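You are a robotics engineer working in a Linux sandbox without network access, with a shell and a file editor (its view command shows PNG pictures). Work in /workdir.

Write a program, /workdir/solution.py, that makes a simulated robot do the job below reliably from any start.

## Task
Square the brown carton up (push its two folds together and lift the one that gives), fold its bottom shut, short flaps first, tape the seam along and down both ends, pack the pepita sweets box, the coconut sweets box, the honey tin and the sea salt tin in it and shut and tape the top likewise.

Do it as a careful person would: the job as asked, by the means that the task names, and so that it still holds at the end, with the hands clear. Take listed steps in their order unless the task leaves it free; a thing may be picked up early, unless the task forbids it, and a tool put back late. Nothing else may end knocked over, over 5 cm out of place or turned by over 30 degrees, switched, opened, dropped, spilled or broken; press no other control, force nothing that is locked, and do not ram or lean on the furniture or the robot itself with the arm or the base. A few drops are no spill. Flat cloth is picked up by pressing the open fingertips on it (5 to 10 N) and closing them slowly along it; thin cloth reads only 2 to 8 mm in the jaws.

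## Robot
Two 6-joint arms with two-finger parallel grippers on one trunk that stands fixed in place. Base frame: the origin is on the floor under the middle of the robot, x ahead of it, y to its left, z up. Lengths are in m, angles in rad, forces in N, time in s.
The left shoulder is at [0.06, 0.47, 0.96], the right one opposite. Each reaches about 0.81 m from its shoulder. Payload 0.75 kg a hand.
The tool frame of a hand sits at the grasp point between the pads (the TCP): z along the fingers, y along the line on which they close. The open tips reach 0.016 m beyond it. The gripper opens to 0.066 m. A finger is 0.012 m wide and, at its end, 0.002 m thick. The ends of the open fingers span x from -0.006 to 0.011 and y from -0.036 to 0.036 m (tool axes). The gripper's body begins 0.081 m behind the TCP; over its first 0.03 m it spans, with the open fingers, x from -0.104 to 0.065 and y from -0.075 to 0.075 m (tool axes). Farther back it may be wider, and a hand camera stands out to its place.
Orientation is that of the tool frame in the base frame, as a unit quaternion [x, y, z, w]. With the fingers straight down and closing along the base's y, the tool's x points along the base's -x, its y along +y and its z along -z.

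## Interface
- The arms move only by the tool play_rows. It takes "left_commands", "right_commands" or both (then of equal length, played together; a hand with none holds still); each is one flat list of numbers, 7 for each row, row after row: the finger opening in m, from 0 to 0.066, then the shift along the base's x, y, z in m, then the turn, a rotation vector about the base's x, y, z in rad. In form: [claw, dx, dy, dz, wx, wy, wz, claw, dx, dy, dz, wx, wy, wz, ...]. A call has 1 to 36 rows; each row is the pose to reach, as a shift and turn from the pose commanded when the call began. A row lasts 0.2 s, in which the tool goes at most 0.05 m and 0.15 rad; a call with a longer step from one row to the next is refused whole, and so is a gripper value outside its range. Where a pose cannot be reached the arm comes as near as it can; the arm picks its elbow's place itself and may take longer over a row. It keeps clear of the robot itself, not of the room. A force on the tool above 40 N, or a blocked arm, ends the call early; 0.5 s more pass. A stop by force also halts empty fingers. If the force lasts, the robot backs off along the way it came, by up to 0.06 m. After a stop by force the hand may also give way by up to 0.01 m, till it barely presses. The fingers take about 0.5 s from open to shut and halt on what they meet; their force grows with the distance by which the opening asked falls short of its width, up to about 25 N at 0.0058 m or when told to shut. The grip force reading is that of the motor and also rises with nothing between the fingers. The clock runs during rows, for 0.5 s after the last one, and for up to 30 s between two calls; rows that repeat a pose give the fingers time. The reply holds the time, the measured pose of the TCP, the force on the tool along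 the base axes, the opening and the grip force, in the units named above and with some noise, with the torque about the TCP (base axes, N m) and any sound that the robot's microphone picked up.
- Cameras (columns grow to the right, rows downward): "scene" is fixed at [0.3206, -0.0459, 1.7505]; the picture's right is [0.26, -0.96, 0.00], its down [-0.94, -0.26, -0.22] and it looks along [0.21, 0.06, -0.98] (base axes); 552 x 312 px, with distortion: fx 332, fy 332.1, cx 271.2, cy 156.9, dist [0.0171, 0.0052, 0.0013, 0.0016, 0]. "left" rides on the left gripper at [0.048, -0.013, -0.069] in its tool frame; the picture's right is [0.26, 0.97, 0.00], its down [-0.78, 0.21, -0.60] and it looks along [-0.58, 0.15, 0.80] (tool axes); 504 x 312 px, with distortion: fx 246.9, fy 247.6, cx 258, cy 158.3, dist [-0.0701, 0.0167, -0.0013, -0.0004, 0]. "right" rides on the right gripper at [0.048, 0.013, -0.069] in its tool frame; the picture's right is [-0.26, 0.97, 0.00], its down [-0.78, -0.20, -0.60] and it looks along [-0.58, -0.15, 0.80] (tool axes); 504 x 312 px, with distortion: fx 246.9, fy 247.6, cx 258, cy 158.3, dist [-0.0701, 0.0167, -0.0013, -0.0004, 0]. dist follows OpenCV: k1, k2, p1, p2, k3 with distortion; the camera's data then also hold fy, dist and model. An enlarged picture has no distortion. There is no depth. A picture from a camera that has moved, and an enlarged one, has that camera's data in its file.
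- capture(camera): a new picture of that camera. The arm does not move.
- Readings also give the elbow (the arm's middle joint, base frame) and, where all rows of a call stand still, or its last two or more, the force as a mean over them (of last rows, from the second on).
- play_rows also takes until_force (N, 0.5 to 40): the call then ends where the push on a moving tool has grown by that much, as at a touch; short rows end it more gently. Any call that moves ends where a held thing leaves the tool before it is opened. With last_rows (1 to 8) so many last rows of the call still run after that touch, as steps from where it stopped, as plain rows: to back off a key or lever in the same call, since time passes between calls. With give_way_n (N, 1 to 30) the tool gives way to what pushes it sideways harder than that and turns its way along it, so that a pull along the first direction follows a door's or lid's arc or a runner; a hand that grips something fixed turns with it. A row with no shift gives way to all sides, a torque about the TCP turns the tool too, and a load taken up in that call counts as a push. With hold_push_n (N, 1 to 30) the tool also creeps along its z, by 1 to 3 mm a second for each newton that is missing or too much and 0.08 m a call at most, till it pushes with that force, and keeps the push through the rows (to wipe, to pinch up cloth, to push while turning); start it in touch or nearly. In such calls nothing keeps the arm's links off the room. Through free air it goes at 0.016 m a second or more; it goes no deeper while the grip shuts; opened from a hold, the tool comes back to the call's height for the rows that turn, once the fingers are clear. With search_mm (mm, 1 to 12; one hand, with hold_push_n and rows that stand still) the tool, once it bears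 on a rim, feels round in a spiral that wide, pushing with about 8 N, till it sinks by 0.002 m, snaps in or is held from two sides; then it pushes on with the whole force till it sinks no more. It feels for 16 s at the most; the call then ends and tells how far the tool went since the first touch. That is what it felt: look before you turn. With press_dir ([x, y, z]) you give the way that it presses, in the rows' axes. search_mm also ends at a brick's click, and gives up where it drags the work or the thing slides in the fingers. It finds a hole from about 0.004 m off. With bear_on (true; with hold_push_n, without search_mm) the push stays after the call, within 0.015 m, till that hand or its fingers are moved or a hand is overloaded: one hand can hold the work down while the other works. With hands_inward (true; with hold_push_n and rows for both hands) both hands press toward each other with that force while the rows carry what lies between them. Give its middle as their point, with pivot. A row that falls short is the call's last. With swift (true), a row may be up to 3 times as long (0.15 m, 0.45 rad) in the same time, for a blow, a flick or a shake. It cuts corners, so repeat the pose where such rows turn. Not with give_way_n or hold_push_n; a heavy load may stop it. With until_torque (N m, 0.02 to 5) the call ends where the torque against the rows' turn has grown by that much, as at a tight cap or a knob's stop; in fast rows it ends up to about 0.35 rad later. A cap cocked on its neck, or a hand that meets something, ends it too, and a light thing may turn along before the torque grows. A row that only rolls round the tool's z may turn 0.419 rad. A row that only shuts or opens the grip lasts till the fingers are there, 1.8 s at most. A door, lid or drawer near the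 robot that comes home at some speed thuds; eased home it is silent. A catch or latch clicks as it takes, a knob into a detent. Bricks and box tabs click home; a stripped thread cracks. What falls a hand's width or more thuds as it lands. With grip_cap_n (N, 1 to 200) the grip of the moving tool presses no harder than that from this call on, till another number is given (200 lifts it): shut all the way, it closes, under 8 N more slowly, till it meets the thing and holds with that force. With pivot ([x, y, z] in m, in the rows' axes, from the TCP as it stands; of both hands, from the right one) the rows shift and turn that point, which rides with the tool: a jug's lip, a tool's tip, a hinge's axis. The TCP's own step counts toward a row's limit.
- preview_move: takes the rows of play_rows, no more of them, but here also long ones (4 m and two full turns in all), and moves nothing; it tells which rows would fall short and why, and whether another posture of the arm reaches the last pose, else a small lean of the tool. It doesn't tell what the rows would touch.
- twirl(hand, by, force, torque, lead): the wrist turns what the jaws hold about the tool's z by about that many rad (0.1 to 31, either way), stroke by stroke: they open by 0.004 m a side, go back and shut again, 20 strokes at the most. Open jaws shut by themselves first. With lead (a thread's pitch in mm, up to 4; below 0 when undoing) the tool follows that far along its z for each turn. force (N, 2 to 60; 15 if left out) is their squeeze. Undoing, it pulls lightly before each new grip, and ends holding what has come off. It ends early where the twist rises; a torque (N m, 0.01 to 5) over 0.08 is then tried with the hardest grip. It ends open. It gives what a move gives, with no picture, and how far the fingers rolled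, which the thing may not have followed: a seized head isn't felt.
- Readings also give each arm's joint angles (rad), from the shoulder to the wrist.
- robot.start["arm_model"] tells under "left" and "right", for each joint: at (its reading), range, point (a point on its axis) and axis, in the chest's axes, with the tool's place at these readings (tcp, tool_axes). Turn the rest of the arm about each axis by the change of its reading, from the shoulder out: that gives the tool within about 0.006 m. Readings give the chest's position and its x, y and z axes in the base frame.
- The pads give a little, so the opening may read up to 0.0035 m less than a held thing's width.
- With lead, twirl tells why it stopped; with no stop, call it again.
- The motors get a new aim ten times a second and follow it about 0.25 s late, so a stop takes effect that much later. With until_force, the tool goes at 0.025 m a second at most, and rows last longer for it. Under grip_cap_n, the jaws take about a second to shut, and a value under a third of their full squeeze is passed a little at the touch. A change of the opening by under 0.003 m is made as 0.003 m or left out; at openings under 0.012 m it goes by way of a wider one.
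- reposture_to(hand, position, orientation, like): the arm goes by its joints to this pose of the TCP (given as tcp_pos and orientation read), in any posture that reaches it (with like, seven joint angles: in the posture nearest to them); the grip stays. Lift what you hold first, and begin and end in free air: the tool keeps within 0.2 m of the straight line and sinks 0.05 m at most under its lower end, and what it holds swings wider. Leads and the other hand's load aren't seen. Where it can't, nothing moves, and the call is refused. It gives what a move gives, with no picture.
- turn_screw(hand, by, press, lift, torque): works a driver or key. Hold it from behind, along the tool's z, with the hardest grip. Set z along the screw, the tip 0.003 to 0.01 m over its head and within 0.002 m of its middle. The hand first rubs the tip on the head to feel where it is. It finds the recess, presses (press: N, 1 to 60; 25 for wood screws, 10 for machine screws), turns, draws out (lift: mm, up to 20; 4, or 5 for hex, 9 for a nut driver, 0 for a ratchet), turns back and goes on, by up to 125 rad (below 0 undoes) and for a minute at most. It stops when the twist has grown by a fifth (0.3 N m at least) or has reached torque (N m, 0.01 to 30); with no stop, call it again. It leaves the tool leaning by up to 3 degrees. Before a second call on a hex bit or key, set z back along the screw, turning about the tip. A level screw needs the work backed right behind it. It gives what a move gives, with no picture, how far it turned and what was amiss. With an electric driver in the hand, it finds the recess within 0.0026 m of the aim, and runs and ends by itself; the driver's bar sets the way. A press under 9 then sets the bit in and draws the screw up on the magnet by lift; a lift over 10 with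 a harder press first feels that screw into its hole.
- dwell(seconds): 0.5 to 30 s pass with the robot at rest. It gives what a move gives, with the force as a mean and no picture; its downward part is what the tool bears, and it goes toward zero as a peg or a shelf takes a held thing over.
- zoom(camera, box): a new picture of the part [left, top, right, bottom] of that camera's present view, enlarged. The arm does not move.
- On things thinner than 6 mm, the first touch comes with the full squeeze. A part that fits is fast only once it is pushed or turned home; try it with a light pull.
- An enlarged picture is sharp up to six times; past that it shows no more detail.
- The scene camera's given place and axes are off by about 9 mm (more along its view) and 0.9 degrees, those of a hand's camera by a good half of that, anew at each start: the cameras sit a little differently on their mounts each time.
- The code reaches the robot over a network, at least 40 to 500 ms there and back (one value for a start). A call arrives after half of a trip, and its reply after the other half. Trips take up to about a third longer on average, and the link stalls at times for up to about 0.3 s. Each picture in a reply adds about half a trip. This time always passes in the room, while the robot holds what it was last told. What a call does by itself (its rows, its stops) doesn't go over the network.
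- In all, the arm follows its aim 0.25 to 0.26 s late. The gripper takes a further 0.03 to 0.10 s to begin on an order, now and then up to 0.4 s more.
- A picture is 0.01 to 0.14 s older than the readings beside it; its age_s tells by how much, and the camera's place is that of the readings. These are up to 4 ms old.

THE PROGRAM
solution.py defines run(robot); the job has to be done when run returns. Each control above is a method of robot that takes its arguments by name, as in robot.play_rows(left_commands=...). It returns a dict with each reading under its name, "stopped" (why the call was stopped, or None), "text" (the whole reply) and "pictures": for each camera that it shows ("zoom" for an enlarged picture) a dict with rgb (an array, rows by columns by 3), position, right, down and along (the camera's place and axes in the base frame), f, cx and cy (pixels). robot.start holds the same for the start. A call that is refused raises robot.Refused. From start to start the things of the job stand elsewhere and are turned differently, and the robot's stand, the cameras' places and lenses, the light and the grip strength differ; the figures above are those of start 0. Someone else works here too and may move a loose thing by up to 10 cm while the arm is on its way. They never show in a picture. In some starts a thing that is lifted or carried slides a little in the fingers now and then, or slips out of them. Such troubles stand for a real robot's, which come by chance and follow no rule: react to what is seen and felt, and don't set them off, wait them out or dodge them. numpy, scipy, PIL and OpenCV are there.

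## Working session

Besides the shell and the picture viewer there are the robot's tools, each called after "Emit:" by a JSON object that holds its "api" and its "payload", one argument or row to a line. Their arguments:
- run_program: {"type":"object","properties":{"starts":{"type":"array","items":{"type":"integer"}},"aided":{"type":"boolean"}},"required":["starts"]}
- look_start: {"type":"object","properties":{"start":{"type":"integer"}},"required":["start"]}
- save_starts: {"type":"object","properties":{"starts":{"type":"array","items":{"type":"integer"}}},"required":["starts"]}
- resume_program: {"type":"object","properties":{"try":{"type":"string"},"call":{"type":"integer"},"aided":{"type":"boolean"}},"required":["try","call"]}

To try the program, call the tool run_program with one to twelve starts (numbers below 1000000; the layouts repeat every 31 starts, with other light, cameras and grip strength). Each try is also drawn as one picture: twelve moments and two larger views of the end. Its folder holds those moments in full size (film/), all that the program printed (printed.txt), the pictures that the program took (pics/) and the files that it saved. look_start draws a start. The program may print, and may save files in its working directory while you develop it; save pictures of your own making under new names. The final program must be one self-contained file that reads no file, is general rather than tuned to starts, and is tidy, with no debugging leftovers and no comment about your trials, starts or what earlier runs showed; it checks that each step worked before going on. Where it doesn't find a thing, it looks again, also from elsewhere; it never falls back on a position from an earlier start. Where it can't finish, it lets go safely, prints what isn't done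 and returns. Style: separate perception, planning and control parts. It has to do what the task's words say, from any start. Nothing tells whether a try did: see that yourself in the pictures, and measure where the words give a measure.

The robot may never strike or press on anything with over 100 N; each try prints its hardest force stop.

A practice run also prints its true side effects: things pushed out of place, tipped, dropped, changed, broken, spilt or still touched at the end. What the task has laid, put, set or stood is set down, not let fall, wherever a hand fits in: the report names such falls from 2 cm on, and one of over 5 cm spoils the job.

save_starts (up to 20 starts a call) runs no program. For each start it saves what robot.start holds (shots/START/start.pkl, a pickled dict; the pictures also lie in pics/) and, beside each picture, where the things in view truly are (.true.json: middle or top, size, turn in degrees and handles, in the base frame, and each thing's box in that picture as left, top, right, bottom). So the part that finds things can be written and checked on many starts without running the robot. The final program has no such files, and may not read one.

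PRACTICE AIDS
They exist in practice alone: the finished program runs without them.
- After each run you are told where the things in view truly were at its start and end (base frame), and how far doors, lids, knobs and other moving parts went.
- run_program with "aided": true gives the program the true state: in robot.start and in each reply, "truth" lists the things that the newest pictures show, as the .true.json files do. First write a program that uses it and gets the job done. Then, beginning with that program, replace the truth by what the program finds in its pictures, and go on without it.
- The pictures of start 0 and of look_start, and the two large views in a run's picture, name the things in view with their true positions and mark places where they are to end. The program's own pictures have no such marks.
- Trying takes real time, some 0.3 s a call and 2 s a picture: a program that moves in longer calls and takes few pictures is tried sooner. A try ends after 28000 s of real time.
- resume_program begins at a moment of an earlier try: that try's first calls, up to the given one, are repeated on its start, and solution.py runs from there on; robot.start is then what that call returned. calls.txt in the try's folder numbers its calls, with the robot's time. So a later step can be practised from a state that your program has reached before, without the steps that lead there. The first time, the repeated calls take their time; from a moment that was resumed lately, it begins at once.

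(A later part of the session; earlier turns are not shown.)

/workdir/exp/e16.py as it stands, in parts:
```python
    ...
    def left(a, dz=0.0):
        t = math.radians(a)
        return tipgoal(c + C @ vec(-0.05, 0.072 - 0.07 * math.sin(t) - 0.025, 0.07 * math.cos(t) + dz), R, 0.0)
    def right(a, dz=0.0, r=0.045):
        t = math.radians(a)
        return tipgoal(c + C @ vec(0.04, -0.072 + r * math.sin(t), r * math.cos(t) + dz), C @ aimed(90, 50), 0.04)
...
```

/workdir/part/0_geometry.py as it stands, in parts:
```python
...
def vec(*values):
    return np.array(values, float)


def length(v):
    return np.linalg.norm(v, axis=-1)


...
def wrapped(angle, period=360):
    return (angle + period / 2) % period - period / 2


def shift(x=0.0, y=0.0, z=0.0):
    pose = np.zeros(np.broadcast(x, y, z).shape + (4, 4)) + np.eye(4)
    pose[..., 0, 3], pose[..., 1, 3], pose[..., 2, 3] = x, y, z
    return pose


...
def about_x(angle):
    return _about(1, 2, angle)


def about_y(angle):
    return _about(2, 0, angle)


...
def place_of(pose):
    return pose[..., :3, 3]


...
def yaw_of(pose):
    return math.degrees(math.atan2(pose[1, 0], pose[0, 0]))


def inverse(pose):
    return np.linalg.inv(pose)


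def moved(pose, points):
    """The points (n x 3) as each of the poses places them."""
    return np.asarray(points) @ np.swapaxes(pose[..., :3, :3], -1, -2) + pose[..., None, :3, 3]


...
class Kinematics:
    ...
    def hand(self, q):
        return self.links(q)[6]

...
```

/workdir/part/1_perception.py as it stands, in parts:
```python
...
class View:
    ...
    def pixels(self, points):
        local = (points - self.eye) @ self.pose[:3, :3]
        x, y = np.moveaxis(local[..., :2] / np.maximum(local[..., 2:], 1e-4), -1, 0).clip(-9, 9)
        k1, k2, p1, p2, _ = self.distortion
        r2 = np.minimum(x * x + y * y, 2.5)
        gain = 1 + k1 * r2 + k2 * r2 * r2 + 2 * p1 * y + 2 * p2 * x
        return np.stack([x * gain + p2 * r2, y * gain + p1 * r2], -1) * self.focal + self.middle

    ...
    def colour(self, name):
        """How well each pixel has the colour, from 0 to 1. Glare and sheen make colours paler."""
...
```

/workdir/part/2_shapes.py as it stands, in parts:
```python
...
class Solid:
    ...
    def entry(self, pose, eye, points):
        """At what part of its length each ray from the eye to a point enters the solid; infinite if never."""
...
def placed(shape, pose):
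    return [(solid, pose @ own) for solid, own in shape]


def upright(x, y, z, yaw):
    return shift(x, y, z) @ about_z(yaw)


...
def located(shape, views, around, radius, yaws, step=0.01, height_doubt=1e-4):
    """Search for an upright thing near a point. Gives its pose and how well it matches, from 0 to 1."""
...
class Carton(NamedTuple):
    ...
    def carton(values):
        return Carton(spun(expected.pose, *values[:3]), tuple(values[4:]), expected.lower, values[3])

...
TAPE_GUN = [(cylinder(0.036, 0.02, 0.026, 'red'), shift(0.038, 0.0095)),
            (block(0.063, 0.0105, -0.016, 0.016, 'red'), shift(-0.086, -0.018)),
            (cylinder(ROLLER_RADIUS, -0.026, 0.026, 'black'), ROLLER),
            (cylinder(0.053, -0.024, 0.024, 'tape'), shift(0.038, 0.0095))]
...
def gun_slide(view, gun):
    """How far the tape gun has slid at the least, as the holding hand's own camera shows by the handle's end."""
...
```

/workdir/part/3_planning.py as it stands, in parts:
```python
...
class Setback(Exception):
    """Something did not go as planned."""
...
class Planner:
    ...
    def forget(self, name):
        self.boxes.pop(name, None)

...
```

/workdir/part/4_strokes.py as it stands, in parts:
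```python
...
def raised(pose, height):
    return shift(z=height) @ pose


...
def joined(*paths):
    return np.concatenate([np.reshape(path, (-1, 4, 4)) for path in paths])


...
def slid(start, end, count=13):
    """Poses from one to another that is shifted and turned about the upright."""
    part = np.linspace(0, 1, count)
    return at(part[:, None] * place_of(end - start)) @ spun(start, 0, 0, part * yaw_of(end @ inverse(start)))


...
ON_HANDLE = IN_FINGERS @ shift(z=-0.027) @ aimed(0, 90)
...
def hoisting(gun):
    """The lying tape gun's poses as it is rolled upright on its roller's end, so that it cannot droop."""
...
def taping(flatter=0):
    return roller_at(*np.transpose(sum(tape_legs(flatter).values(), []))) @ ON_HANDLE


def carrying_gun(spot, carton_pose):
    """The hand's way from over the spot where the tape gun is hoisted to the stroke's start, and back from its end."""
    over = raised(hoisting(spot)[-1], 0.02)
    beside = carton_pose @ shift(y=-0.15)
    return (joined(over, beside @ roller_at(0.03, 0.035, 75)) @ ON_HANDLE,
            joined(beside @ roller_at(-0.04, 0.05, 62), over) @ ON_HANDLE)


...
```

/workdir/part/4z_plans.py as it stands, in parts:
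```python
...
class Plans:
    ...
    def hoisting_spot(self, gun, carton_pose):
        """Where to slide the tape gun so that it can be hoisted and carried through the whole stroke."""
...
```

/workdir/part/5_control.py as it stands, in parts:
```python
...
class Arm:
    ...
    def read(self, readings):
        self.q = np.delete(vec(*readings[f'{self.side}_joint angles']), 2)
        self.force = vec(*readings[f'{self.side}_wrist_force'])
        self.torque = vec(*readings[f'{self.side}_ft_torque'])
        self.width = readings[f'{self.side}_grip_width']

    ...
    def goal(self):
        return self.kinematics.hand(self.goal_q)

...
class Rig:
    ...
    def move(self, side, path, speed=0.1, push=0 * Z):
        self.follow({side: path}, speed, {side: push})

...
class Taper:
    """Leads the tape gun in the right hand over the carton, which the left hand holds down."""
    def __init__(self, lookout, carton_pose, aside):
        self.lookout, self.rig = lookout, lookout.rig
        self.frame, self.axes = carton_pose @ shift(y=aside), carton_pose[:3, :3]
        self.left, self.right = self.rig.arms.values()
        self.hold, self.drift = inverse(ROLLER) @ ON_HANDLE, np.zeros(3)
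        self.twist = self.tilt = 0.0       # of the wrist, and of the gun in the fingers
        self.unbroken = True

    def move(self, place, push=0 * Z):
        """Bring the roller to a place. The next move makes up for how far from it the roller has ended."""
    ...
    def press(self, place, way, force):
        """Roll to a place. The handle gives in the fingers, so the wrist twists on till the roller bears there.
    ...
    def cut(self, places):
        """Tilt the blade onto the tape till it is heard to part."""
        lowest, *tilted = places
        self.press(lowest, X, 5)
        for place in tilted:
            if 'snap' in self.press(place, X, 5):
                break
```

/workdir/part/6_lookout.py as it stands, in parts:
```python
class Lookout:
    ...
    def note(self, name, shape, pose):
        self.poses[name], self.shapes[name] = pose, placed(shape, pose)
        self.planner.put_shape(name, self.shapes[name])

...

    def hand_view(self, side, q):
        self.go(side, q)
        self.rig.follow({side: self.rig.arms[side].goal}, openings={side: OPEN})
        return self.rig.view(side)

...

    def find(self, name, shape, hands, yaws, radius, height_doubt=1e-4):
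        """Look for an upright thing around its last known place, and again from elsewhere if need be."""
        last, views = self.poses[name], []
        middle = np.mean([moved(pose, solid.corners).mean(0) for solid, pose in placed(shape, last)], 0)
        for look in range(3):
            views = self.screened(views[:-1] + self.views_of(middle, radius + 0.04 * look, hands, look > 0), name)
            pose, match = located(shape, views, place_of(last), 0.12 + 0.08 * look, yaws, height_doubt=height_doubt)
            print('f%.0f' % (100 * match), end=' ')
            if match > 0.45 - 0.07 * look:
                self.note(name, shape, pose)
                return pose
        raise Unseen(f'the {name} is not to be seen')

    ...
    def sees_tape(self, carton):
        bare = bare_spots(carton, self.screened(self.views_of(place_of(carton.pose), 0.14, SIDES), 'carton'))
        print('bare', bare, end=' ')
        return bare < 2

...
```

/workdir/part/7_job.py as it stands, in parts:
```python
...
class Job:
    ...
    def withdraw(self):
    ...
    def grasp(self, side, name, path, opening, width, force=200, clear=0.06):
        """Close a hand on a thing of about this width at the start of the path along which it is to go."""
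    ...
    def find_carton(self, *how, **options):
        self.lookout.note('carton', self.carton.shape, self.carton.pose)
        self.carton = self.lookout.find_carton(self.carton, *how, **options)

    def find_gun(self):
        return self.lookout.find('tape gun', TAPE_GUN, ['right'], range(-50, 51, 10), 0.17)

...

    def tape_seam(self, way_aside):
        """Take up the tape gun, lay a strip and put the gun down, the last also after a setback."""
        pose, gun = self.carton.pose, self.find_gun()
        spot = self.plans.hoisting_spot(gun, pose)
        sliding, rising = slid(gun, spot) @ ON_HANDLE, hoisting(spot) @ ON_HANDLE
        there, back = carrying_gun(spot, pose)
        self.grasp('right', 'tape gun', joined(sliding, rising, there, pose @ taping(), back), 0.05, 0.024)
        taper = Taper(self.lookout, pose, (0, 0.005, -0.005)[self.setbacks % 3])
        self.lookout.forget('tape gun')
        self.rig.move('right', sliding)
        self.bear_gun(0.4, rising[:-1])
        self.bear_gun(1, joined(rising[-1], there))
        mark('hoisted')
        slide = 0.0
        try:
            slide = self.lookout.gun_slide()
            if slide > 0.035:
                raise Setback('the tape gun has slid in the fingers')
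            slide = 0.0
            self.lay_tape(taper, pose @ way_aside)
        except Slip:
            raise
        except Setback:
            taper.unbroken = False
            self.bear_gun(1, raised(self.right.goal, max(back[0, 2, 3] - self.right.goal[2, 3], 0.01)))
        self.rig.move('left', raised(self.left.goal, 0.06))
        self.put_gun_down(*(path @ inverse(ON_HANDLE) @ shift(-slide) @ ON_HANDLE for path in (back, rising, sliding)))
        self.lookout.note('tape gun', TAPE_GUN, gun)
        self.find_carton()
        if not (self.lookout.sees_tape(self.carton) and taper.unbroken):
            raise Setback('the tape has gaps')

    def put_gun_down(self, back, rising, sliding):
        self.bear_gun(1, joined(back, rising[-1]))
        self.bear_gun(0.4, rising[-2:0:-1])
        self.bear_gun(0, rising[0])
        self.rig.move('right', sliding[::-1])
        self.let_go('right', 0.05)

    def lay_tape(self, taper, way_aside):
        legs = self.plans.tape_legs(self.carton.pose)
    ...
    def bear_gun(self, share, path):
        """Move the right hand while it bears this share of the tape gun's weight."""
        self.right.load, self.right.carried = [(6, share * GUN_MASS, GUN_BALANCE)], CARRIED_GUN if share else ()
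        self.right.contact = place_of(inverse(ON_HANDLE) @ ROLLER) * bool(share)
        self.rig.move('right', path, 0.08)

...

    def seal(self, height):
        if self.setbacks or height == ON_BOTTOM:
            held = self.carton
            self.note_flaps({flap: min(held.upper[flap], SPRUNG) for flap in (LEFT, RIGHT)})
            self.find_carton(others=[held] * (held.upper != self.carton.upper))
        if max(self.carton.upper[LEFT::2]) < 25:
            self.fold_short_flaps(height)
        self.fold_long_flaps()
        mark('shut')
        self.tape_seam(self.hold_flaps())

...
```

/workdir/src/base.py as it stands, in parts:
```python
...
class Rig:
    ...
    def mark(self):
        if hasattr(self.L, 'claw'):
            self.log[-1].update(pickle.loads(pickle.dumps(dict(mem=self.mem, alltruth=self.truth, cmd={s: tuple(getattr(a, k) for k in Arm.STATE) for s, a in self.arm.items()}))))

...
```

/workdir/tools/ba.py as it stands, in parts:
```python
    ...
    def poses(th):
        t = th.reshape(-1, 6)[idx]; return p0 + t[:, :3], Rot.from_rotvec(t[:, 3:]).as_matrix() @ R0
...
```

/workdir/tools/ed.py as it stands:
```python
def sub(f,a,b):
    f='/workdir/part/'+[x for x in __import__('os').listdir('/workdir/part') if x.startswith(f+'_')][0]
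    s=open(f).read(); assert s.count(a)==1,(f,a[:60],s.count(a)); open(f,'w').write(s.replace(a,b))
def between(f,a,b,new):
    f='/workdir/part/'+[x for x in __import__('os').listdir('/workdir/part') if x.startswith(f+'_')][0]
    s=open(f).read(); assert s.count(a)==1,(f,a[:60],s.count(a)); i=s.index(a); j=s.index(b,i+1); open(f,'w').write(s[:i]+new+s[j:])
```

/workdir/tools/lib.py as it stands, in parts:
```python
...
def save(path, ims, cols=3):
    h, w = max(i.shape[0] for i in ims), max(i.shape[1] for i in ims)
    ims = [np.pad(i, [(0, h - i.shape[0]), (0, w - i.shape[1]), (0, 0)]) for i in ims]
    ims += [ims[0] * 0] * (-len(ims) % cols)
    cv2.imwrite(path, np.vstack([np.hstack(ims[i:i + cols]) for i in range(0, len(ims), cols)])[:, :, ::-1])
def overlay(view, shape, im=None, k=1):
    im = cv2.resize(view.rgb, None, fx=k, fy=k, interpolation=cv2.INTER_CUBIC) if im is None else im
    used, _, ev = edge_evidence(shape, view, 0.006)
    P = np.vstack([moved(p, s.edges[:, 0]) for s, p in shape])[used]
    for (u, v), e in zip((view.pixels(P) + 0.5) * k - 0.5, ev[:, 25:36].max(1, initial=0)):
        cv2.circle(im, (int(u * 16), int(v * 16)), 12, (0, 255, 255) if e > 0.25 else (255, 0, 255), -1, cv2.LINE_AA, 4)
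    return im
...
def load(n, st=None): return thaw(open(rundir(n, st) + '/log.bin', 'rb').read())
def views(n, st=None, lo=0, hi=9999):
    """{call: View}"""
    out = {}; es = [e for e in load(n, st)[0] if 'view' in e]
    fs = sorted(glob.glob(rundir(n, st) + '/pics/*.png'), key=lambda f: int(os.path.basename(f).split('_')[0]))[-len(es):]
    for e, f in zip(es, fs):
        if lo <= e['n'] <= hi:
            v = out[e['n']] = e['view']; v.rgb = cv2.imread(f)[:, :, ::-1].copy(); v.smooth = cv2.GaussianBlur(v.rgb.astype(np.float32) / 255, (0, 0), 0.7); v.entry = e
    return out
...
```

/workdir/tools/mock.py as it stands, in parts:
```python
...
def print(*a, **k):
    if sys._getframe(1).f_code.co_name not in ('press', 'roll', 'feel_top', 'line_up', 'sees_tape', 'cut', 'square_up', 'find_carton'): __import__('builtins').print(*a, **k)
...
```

```bash
cd /workdir; cat > /tmp/a.py <<'E'
exec(open('tools/lib.py').read())
V = views(83,15,360,700)
ks=[418,422,476,535,539,593,597,601]
ims=[]
for k in ks:
    v=V[k]; r=v.colour('red')*(v.smooth[...,0]>0.3)
    p=v.pixels(np.array([[0.68,-0.7,0.75]]))[0]; print(k,p,v.eye)
    x,y=np.clip(p,[90,70],v.size-[90,70]).astype(int)
    ims.append(cv2.resize(v.rgb[y-70:y+70,x-90:x+90],None,fx=2.4,fy=2.4,interpolation=cv2.INTER_CUBIC))
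V2=views(83,15,250,345); ks=[k for k in V2 if V2[k].camera=='scene'][-4:]
ims+=[cv2.resize(V2[k].rgb[:,70:470],(432,336)) for k in ks]
save('/tmp/v.png',ims,4)
E
python3 /tmp/a.py
```

```text
418 [234.2728 191.5048] [ 0.3456 -0.7469  1.2362]
422 [177.2555  62.7709] [ 0.2352 -0.3079  1.0543]
476 [316.1989  96.9082] [ 0.4258 -0.6069  1.1803]
535 [283.2535   6.3132] [ 0.4855 -0.6663  1.1906]
539 [164.6667 -79.6147] [ 0.4296 -0.6932  1.2543]
593 [210.3426  75.2595] [ 0.2785 -0.3301  1.0115]
597 [334.6957 101.9461] [ 0.3029 -0.6053  1.2688]
601 [391.6983  52.9741] [ 0.1784 -0.4755  1.2071]
```

View /tmp/v.png

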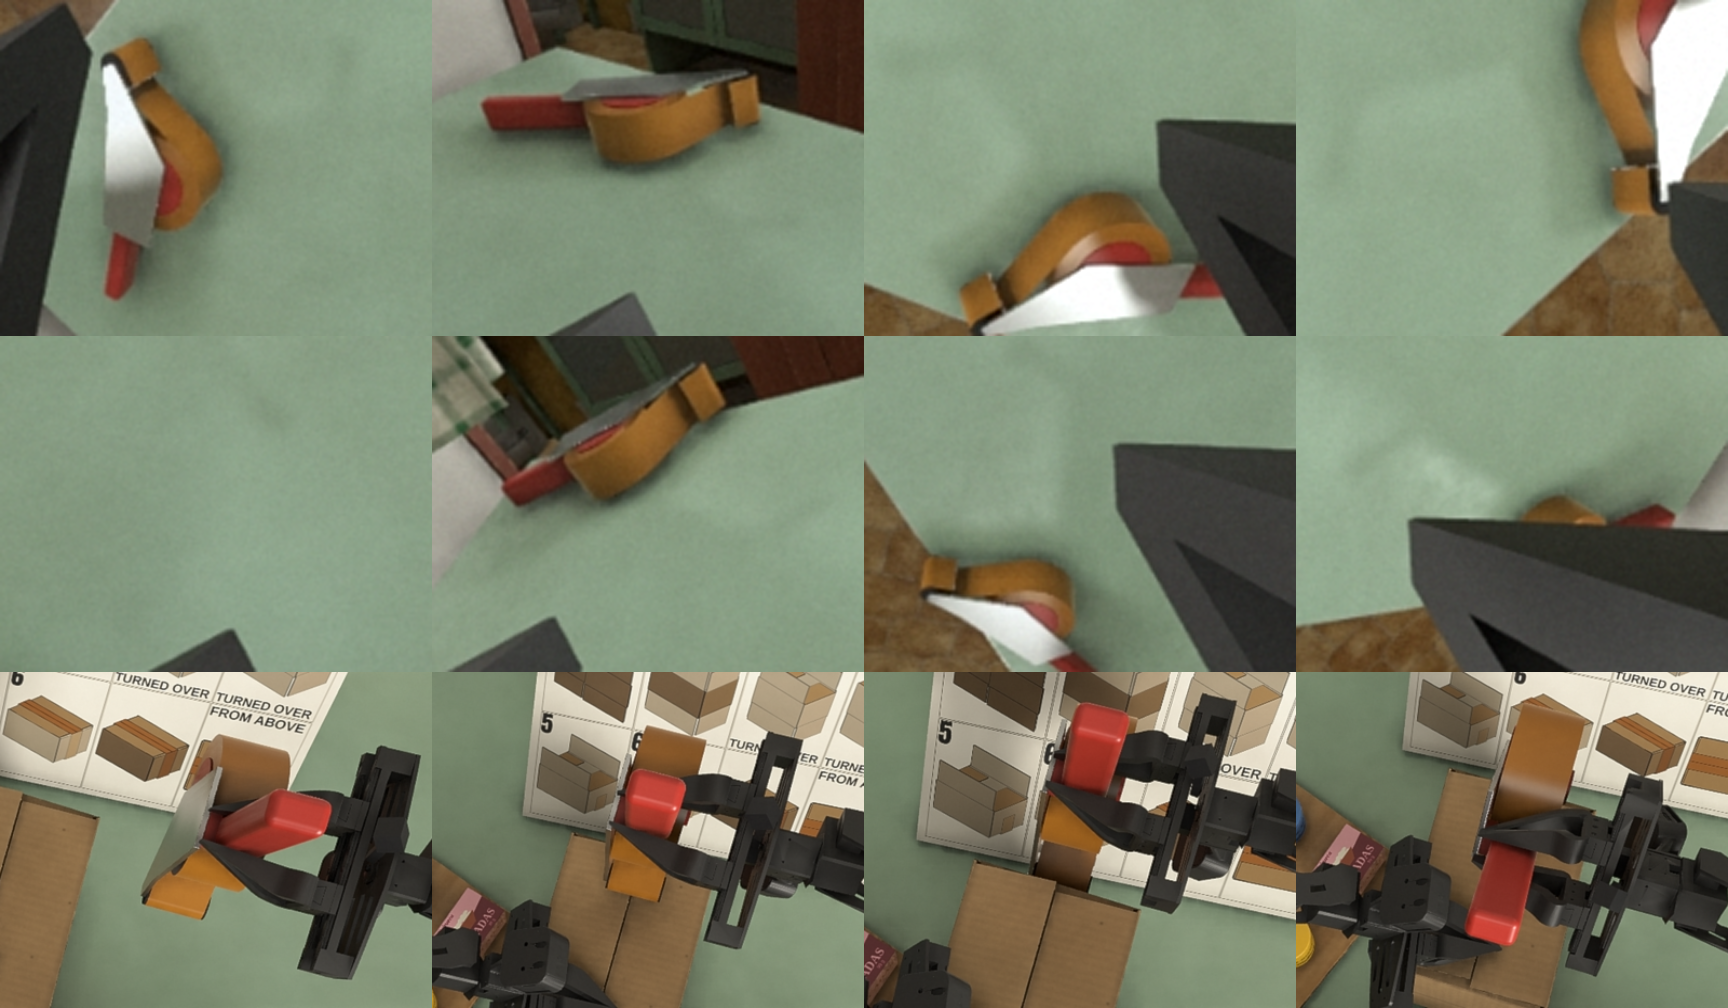

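```bash
cd /workdir; cat > /tmp/a.py <<'E'
exec(open('tools/lib.py').read())
import copy
V = views(83,15,360,700)
def cored(s):
    t=copy.copy(s); t.top=s.top*(1,1,0); return t
FG=[(cored(s),p) for s,p in TAPE_GUN[1::2]]+[TAPE_GUN[2]]
FG=[(cored(s),p) for s,p in TAPE_GUN[1::2]]
C=np.vstack([moved(p,s.corners) for s,p in TAPE_GUN])
def grounded(p): return shift(z=-moved(p,C)[:,2].min())@p
RESTS=[grounded(about_y(pi)@about_x(r)) for r,pi in ((0,0),(90,-6.7),(180,0),(270,-21.6))]
for R in RESTS: print(moved(R,C)[:,2].round(3)[np.argsort(moved(R,C)[:,2])[:6]], [moved(R@p,s.corners)[:,2].min().round(4) for s,p in TAPE_GUN])
ims=[]
for ks in ([418,422,427],[476,593,597],[418,476,593]):
    vs=[V[k] for k in ks]
    for R in RESTS:
        t=time.time()
        pose,m=located(placed(FG,R),vs,vec(0.55,-0.55,0.73),0.3,range(0,360,15),0.015)
        print(ks,place_of(pose),round(yaw_of(pose)),round(m,2),round(time.time()-t,1))
        if ks[0]==418 and ks[1]==476: ims+=[overlay(v,placed(FG,pose@R)) for v in vs]
save('/tmp/v.png',ims,3)
E
python3 /tmp/a.py
```

```text
[0. 0. 0. 0. 0. 0.] [np.float64(0.046), np.float64(0.01), np.float64(0.0), np.float64(0.002)]
[0. 0. 0. 0. 0. 0.] [np.float64(0.0237), np.float64(-0.0), np.float64(0.0001), np.float64(0.0067)]
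[0. 0. 0. 0. 0. 0.] [np.float64(0.0), np.float64(0.01), np.float64(0.0), np.float64(0.002)]
[0. 0. 0. 0. 0. 0.] [np.float64(0.0171), np.float64(0.0), np.float64(0.135), np.float64(0.0002)]
[418, 422, 427] [ 0.7629 -0.7241  0.73  ] -170 0.42 1.3
[418, 422, 427] [ 0.7467 -0.7127  0.73  ] -173 0.32 5.7
[418, 422, 427] [ 0.7578 -0.7307  0.73  ] -150 0.4 1.2
[418, 422, 427] [ 0.7448 -0.7125  0.73  ] -171 0.36 6.0
[476, 593, 597] [ 0.8291 -0.7989  0.73  ] 177 0.35 1.1
[476, 593, 597] [ 0.8085 -0.7819  0.73  ] 173 0.27 5.2
[476, 593, 597] [ 0.8235 -0.8042  0.73  ] -163 0.32 1.0
[476, 593, 597] [ 0.8244 -0.782   0.73  ] 176 0.28 5.6
[418, 476, 593] [ 0.8293 -0.8017  0.73  ] -180 0.3 1.0
[418, 476, 593] [ 0.8465 -0.7981  0.73  ] 178 0.23 5.3
[418, 476, 593] [ 0.8279 -0.8011  0.73  ] -154 0.27 1.1
[418, 476, 593] [ 0.7435 -0.7248  0.73  ] -165 0.23 5.9
```

View /tmp/v.png

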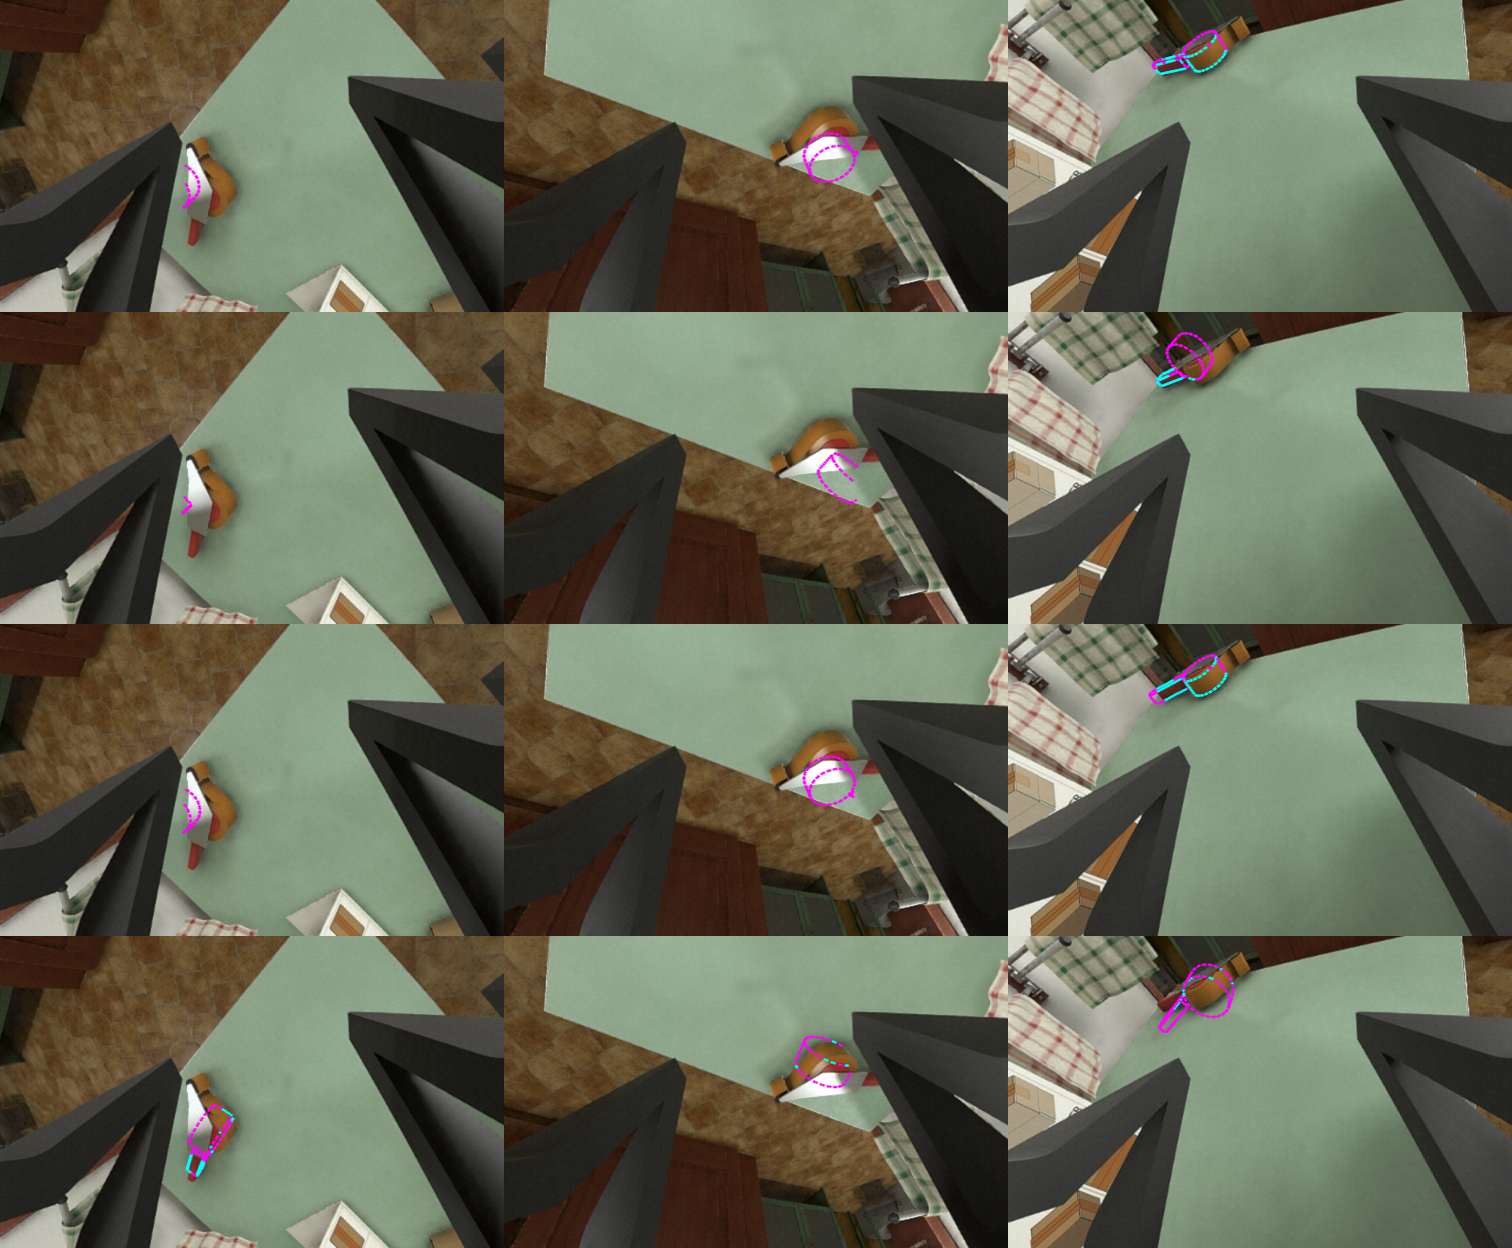

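```bash
cd /workdir; cat > /tmp/a.py <<'E'
exec(open('tools/lib.py').read())
V = views(83,15,360,700)
for ks in ([418,427],[418,422,427],[476],[476,535],[593,597]):
    vs=[V[k] for k in ks]; t=time.time()
    pose,m=located(TAPE_GUN,vs,vec(0.7,-0.65,0.759),0.28,range(0,360,10))
    print(ks,place_of(pose),round(yaw_of(pose)),round(m,2),round(time.time()-t,1))
# ordinary finds, with the whole circle
for n,st in ((83,10),(83,11),(83,13),(82,4),(82,6),(82,8)):
    V=views(n,st); ks=[k for k in V if 'find_gun' in V[k].entry['where']]
    out=[]
    for a,b in zip(ks,ks[1:]):
        if V[a].camera=='right' and V[b].camera=='scene' and b==a+1:
            T=[t for k in (a,b) for t in V[k].entry.get('truth',[]) if 'gun' in t['name']]
            if not T: continue
            c=vec(*T[0]['centre']); r=[located(TAPE_GUN,[V[a],V[b]],c+[.03,-.02,0],0.12,y) for y in (range(-50,51,10),range(0,360,10))]
            out.append('%d: '%a+' '.join('%.2f/%.0f/%.0f'%(m,1e3*length((place_of(p)-c)[:2]),wrapped(yaw_of(p)-T[0]['yaw'])) for p,m in r))
    print(n,st,out)
E
python3 /tmp/a.py
```

```text
[418, 427] [ 0.96  -0.677  0.759] 2 0.17 1.9
[418, 422, 427] [ 0.9571 -0.9358  0.759 ] 175 0.2 2.5
[476] [ 0.949 -0.666  0.759] 172 0.15 1.3
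[476, 535] [ 0.949 -0.666  0.759] 172 0.15 1.8
[593, 597] [ 0.8185 -0.7958  0.759 ] 178 0.2 2.1
83 10 ['86: 0.57/4/-0 0.57/4/-0', '997: 0.50/3/0 0.50/3/0', '1014: 0.56/3/-0 0.56/3/-0']
83 11 ['86: 0.57/6/-0 0.57/6/-0', '978: 0.60/6/-0 0.60/6/-0', '996: 0.58/6/-0 0.58/6/-0']
83 13 ['86: 0.56/6/0 0.56/6/0', '985: 0.57/4/0 0.57/4/0']
82 4 ['86: 0.61/8/-1 0.61/8/-1', '961: 0.58/9/-0 0.58/9/-1', '976: 0.62/8/0 0.62/8/0']
82 6 ['86: 0.60/3/-0 0.60/3/-0', '927: 0.47/1/-1 0.47/1/-1', '944: 0.59/2/-0 0.59/2/-0']
82 8 ['86: 0.56/4/0 0.56/4/0', '982: 0.50/5/-1 0.50/5/-1', '997: 0.59/2/1 0.59/2/1']
```

```bash
cd /workdir; cp -r part backup/part_083b; cat > /tmp/e.py <<'E'
exec(open('tools/ed.py').read())
sub('7',"""        return self.lookout.find('tape gun', TAPE_GUN, ['right'], range(-50, 51, 10), 0.17)""",
"""        return self.lookout.find('tape gun', TAPE_GUN, ['right'], range(0, 360, 10), 0.17)""")
between('7',"    def tape_seam(self, way_aside):","    def put_gun_down(",'''    def tape_seam(self, way_aside):
        taper = Taper(self.lookout, self.carton.pose, (0, 0.005, -0.005)[self.setbacks % 3])
        try:
            self.use_gun(taper, self.carton.pose @ way_aside)
        except Slip:
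            print('The tape gun has slipped from the hand.')
            self.lookout.lose('tape gun', place_of(self.right.pose))
            self.withdraw()
            with contextlib.suppress(Unseen):
                self.find_gun()
        if not (taper.parted and taper.unbroken):
            raise Setback('the strip of tape is not whole')
        self.find_carton()
        if not self.lookout.sees_tape(self.carton):
            raise Setback('the tape has gaps')

    def use_gun(self, taper, way_aside):
        """Take up the tape gun, lay a strip and put the gun down, the last also after a setback."""
        pose, gun = self.carton.pose, self.find_gun()
        spot = self.plans.hoisting_spot(gun, pose)
        sliding, rising = slid(gun, spot) @ ON_HANDLE, hoisting(spot) @ ON_HANDLE
        there, back = carrying_gun(spot, pose)
        self.grasp('right', 'tape gun', joined(sliding, rising, there, pose @ taping(), back), 0.05, 0.024)
        self.lookout.forget('tape gun')
        self.rig.move('right', sliding)
        self.bear_gun(0.4, rising[:-1])
        self.bear_gun(1, joined(rising[-1], there))
        mark('hoisted')
        slide = 0.0
        try:
            slide = self.lookout.gun_slide()
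            if slide > 0.035:
                raise Setback('the tape gun has slid in the fingers')
            slide = 0.0
            self.lay_tape(taper, way_aside)
        except Slip:
            raise
        except Setback as setback:
            print(f'Setback: {setback}')
            self.bear_gun(1, raised(self.right.goal, max(back[0, 2, 3] - self.right.goal[2, 3], 0.01)))
        self.rig.move('left', raised(self.left.goal, 0.06))
        self.put_gun_down(*(path @ inverse(ON_HANDLE) @ shift(-slide) @ ON_HANDLE for path in (back, rising, sliding)))
        self.lookout.note('tape gun', TAPE_GUN, gun)

''')
sub('7',"""    def seal(self, height):
""","""    def seal(self, height):
        if 'tape gun' not in self.lookout.shapes:
            self.find_gun()
""")
sub('6',"""    def hand_view(self""","""    def lose(self, name, point):
        \"\"\"A thing has fallen from over a point, so it is next looked for around there.\"\"\"
        self.forget(name)
        self.poses[name] = upright(max(point[0], self.table_front + 0.15), point[1], self.poses[name][2, 3], 0)

    def hand_view(self""")
sub('5',"        self.unbroken = True\n","        self.unbroken, self.parted = True, False\n")
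sub('5',"""            if 'snap' in self.press(place, X, 5):
                break
""","""            if 'snap' in self.press(place, X, 5):
                break
        self.parted = True
""")
E
python3 /tmp/e.py; grep -n "def tape_seam" -B2 -A3 part/7_job.py; grep -n "def put_gun_down" -B3 -A3 part/7_job.py
cat > /tmp/a.py <<'E'
exec(open('tools/lib.py').read())
V=views(83,10); ks=[k for k in V if 'find_gun' in V[k].entry['where'] and 'tape_seam' in V[k].entry['where']]; print(ks)
ims=[]
for k in ks[:6]:
    T=[t for j in range(k-3,k+3) for t in load(83,10)[0][j].get('truth',[]) if 'gun' in t['name']]
    v=V[k]; ims+=[v.rgb,(255*np.dstack([v.colour('red'),v.colour('tape'),v.colour('black')])).astype(np.uint8)]
save('/tmp/v.png',ims,4)
E
python3 /tmp/a.py; grep -o " f[0-9]* \(f[0-9]* \)*" runs/083_start10/out.txt | tr '\n' ' '
```

```text
280-        return way_aside
281-
282:    def tape_seam(self, way_aside):
283-        taper = Taper(self.lookout, self.carton.pose, (0, 0.005, -0.005)[self.setbacks % 3])
284-        try:
285-            self.use_gun(taper, self.carton.pose @ way_aside)
323-        self.put_gun_down(*(path @ inverse(ON_HANDLE) @ shift(-slide) @ ON_HANDLE for path in (back, rising, sliding)))
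324-        self.lookout.note('tape gun', TAPE_GUN, gun)
325-
326:    def put_gun_down(self, back, rising, sliding):
327-        self.bear_gun(1, joined(back, rising[-1]))
328-        self.bear_gun(0.4, rising[-2:0:-1])
329-        self.bear_gun(0, rising[0])
[293, 294, 297, 298, 301, 302, 878, 879, 882, 883]
 f27 f34 f33   f77   f74   f74   f73   f39 f40   f56  
```

View /tmp/v.png

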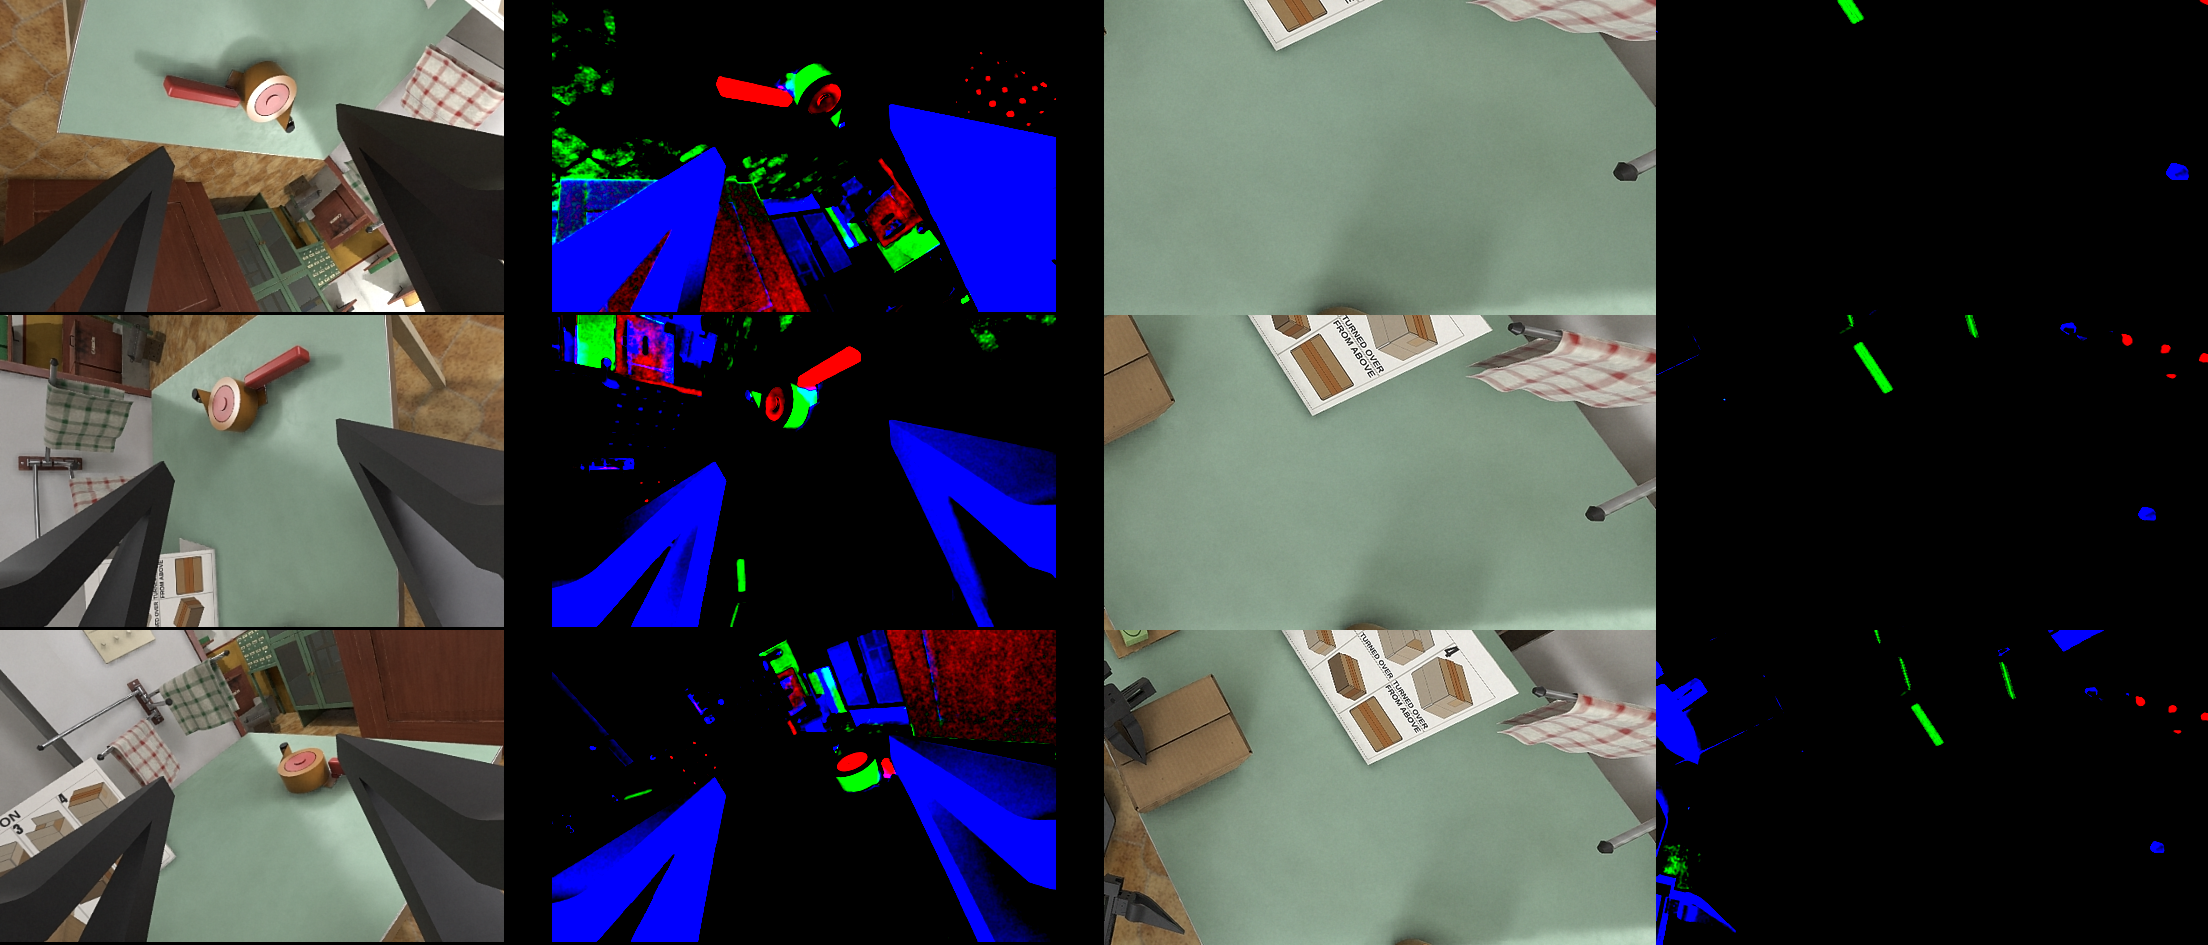

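```bash
cd /workdir; grep -n "height_doubt" part/*.py; cat > /tmp/e.py <<'E'
exec(open('tools/ed.py').read())
sub('6',"def find(self, name, shape, hands, yaws, radius, height_doubt=1e-4):","def find(self, name, shape, hands, yaws, radius, bar=0.45):")
sub('6',"yaws, height_doubt=height_doubt)","yaws)")
sub('6',"if match > 0.45 - 0.07 * look:","if match > bar - 0.07 * look:")
sub('7',"range(0, 360, 10), 0.17)","range(0, 360, 10), 0.17, 0.4)")
E
python3 /tmp/e.py; cat tools/mk; cat tools/dry; cat tools/mock.py | head -70
```

```text
part/2_shapes.py:136:def located(shape, views, around, radius, yaws, step=0.01, height_doubt=1e-4):
part/2_shapes.py:146:                                     (0.015, 0.015, height_doubt, 12 if len(yaws) > 1 else 0.01), views)
part/6_lookout.py:101:    def find(self, name, shape, hands, yaws, radius, height_doubt=1e-4):
part/6_lookout.py:107:            pose, match = located(shape, views, place_of(last), 0.12 + 0.08 * look, yaws, height_doubt=height_doubt)
part/6_lookout.py:133:                              height_doubt=0.004)
#!/usr/bin/env python3
"""mk final | mk [exp.py] [run[/start]:call]  -> solution.py"""
import sys, base64, py_compile
exec(open('/workdir/tools/lib.py').read()); os.chdir('/workdir')
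src = ''.join(open(f).read() for f in sorted(glob.glob('part/*.py')))
if 'final' not in sys.argv:
    res = []
    for a in sys.argv[1:]:
        if ':' in a:
            r, n = a.split(':'); r = tuple(map(int, r.split('/')))
            log, marks = load(*r); res.append((int(n), base64.b64encode(marks[max(m for m in marks if m <= int(n))]), max(e.get('t', 0) for e in log if e['n'] <= int(n))))
    src += 'RESUME = %r\nJOB_LINE, DEV_LINE = %d, %d\n' % (res, src[:src.index('class Job')].count('\n'), src.count('\n'))
    src += ''.join(open(f).read() for f in ['tools/dev.py'] + [a for a in sys.argv[1:] if a.endswith('.py')])
open('solution.py', 'w').write(src); py_compile.compile('solution.py', doraise=True)
#!/usr/bin/env python3
"""dry START... -- run solution.py on a kinematic mock; perception returns what is expected"""
import sys, os, signal, glob, json, pickle
signal.alarm(560)
G = dict(__name__='sol', glob=glob, json=json, os=os); exec(compile(open('/workdir/solution.py').read(), 'solution.py', 'exec'), G)
exec(open('/workdir/tools/world.py').read().split('\n', 1)[1], G); exec(open('/workdir/tools/mock.py').read(), G)
os.makedirs('/tmp/dry', exist_ok=True); os.chdir('/tmp/dry')
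for st in sys.argv[1:]:
    print('--', st, end=' '); G['DEV'].update(log=[], marks={}); G['DEV'].pop('job', 0); G['run'](G['Mock'](int(st)))
class Mock:
    class Refused(Exception): pass
    def __init__(s, st):
        s.st = st; s.start = pickle.load(open('/workdir/shots/%d/start.pkl' % (st % 20), 'rb')); s.r = dict(s.start, stopped=None, heard='rip'); s.t = 0
        s.r['truth'] = json.load(open('/workdir/shots/3/pics/000_scene.true.json'))['things']; s.held = {k: 0 for k in SIDES}
    def out(s):
        for k, a in DEV['job'].rig.arms.items():
            s.r[k + '_joint angles'] = np.insert(a.goal_q, 2, 0)
            if a.opening > s.held[k]: s.held[k] = 0
            s.r[k + '_grip_width'] = max(a.opening, s.held[k])
        return dict(s.r, t=round(s.t))
    def play_rows(s, **kw):
        for k in SIDES:
            if k + '_commands' in kw:
                rows = np.reshape(kw[k + '_commands'], (-1, 7)); assert np.isfinite(rows).all() and 0 <= rows[0, 0] <= OPEN
                f = sys._getframe()
                while f and f.f_code.co_name != 'grasp': f = f.f_back
                if f and rows[0, 0] == 0: s.held[k] = f.f_locals['width'] - .002
        s.t += .7 + .2 * len(rows); return s.out()
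    def reposture_to(s, **kw): s.t += 2.5; return s.out()
    def dwell(s, seconds): s.t += seconds; return s.out()
    def capture(s, camera): s.t += 1; return dict(pictures=s.start['pictures'])
    def zoom(s, camera, box): s.t += 1; return dict(pictures=dict(zoom=s.start['pictures'][camera]))
def calibrated(views): return Calibration(), None, 0
Lookout.take_stock = lambda self, *a: furnish(self, self.rig.robot.r.st)
def located(shape, views, around, *a, **k): return sys._getframe(1).f_locals['last'], 1
def measured_carton(expected, *a): return expected, 1
Lookout.confirm = lambda *a: None
def state(tag=''): pass
def compare(tag=''): print(tag[0], end='')

def print(*a, **k):
    if sys._getframe(1).f_code.co_name not in ('press', 'roll', 'feel_top', 'line_up', 'sees_tape', 'cut', 'square_up', 'find_carton'): __import__('builtins').print(*a, **k)
def goods(*a): pass
Lookout.find_packed = Lookout.forget
Lookout.gun_give = lambda *a: np.zeros(5); Taper.bearing = lambda *a: (20, .1)
def bare_spots(*a): return 0
Lookout.gun_slide = lambda *a: 0
```

```bash
cd /workdir; tools/mk && tools/dry 10 16 17 2>&1 | tail -12 | cut -c1-200
```

```text
-- 10 ff100 mf100 ssccnf100 flat 24.0 stmmf100 f100 pf100 f100 pf100 f100 pf100 f100 pmccnf100 flat 24.0 sf100 f100 pThe carton is packed and taped shut.
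calls 696 t 1242
-- 16 ff100 mf100 ssccnf100 flat 24.0 stmmf100 f100 pf100 f100 pf100 f100 pf100 f100 pmccnf100 flat 24.0 sf100 f100 pThe carton is packed and taped shut.
calls 696 t 1233
-- 17 ff100 mf100 f100 ssccnf100 flat 24.0 stmmf100 f100 pf100 f100 pf100 f100 pf100 f100 pmccnf100 flat 24.0 sf100 f100 pThe carton is packed and taped shut.
calls 708 t 1265
```

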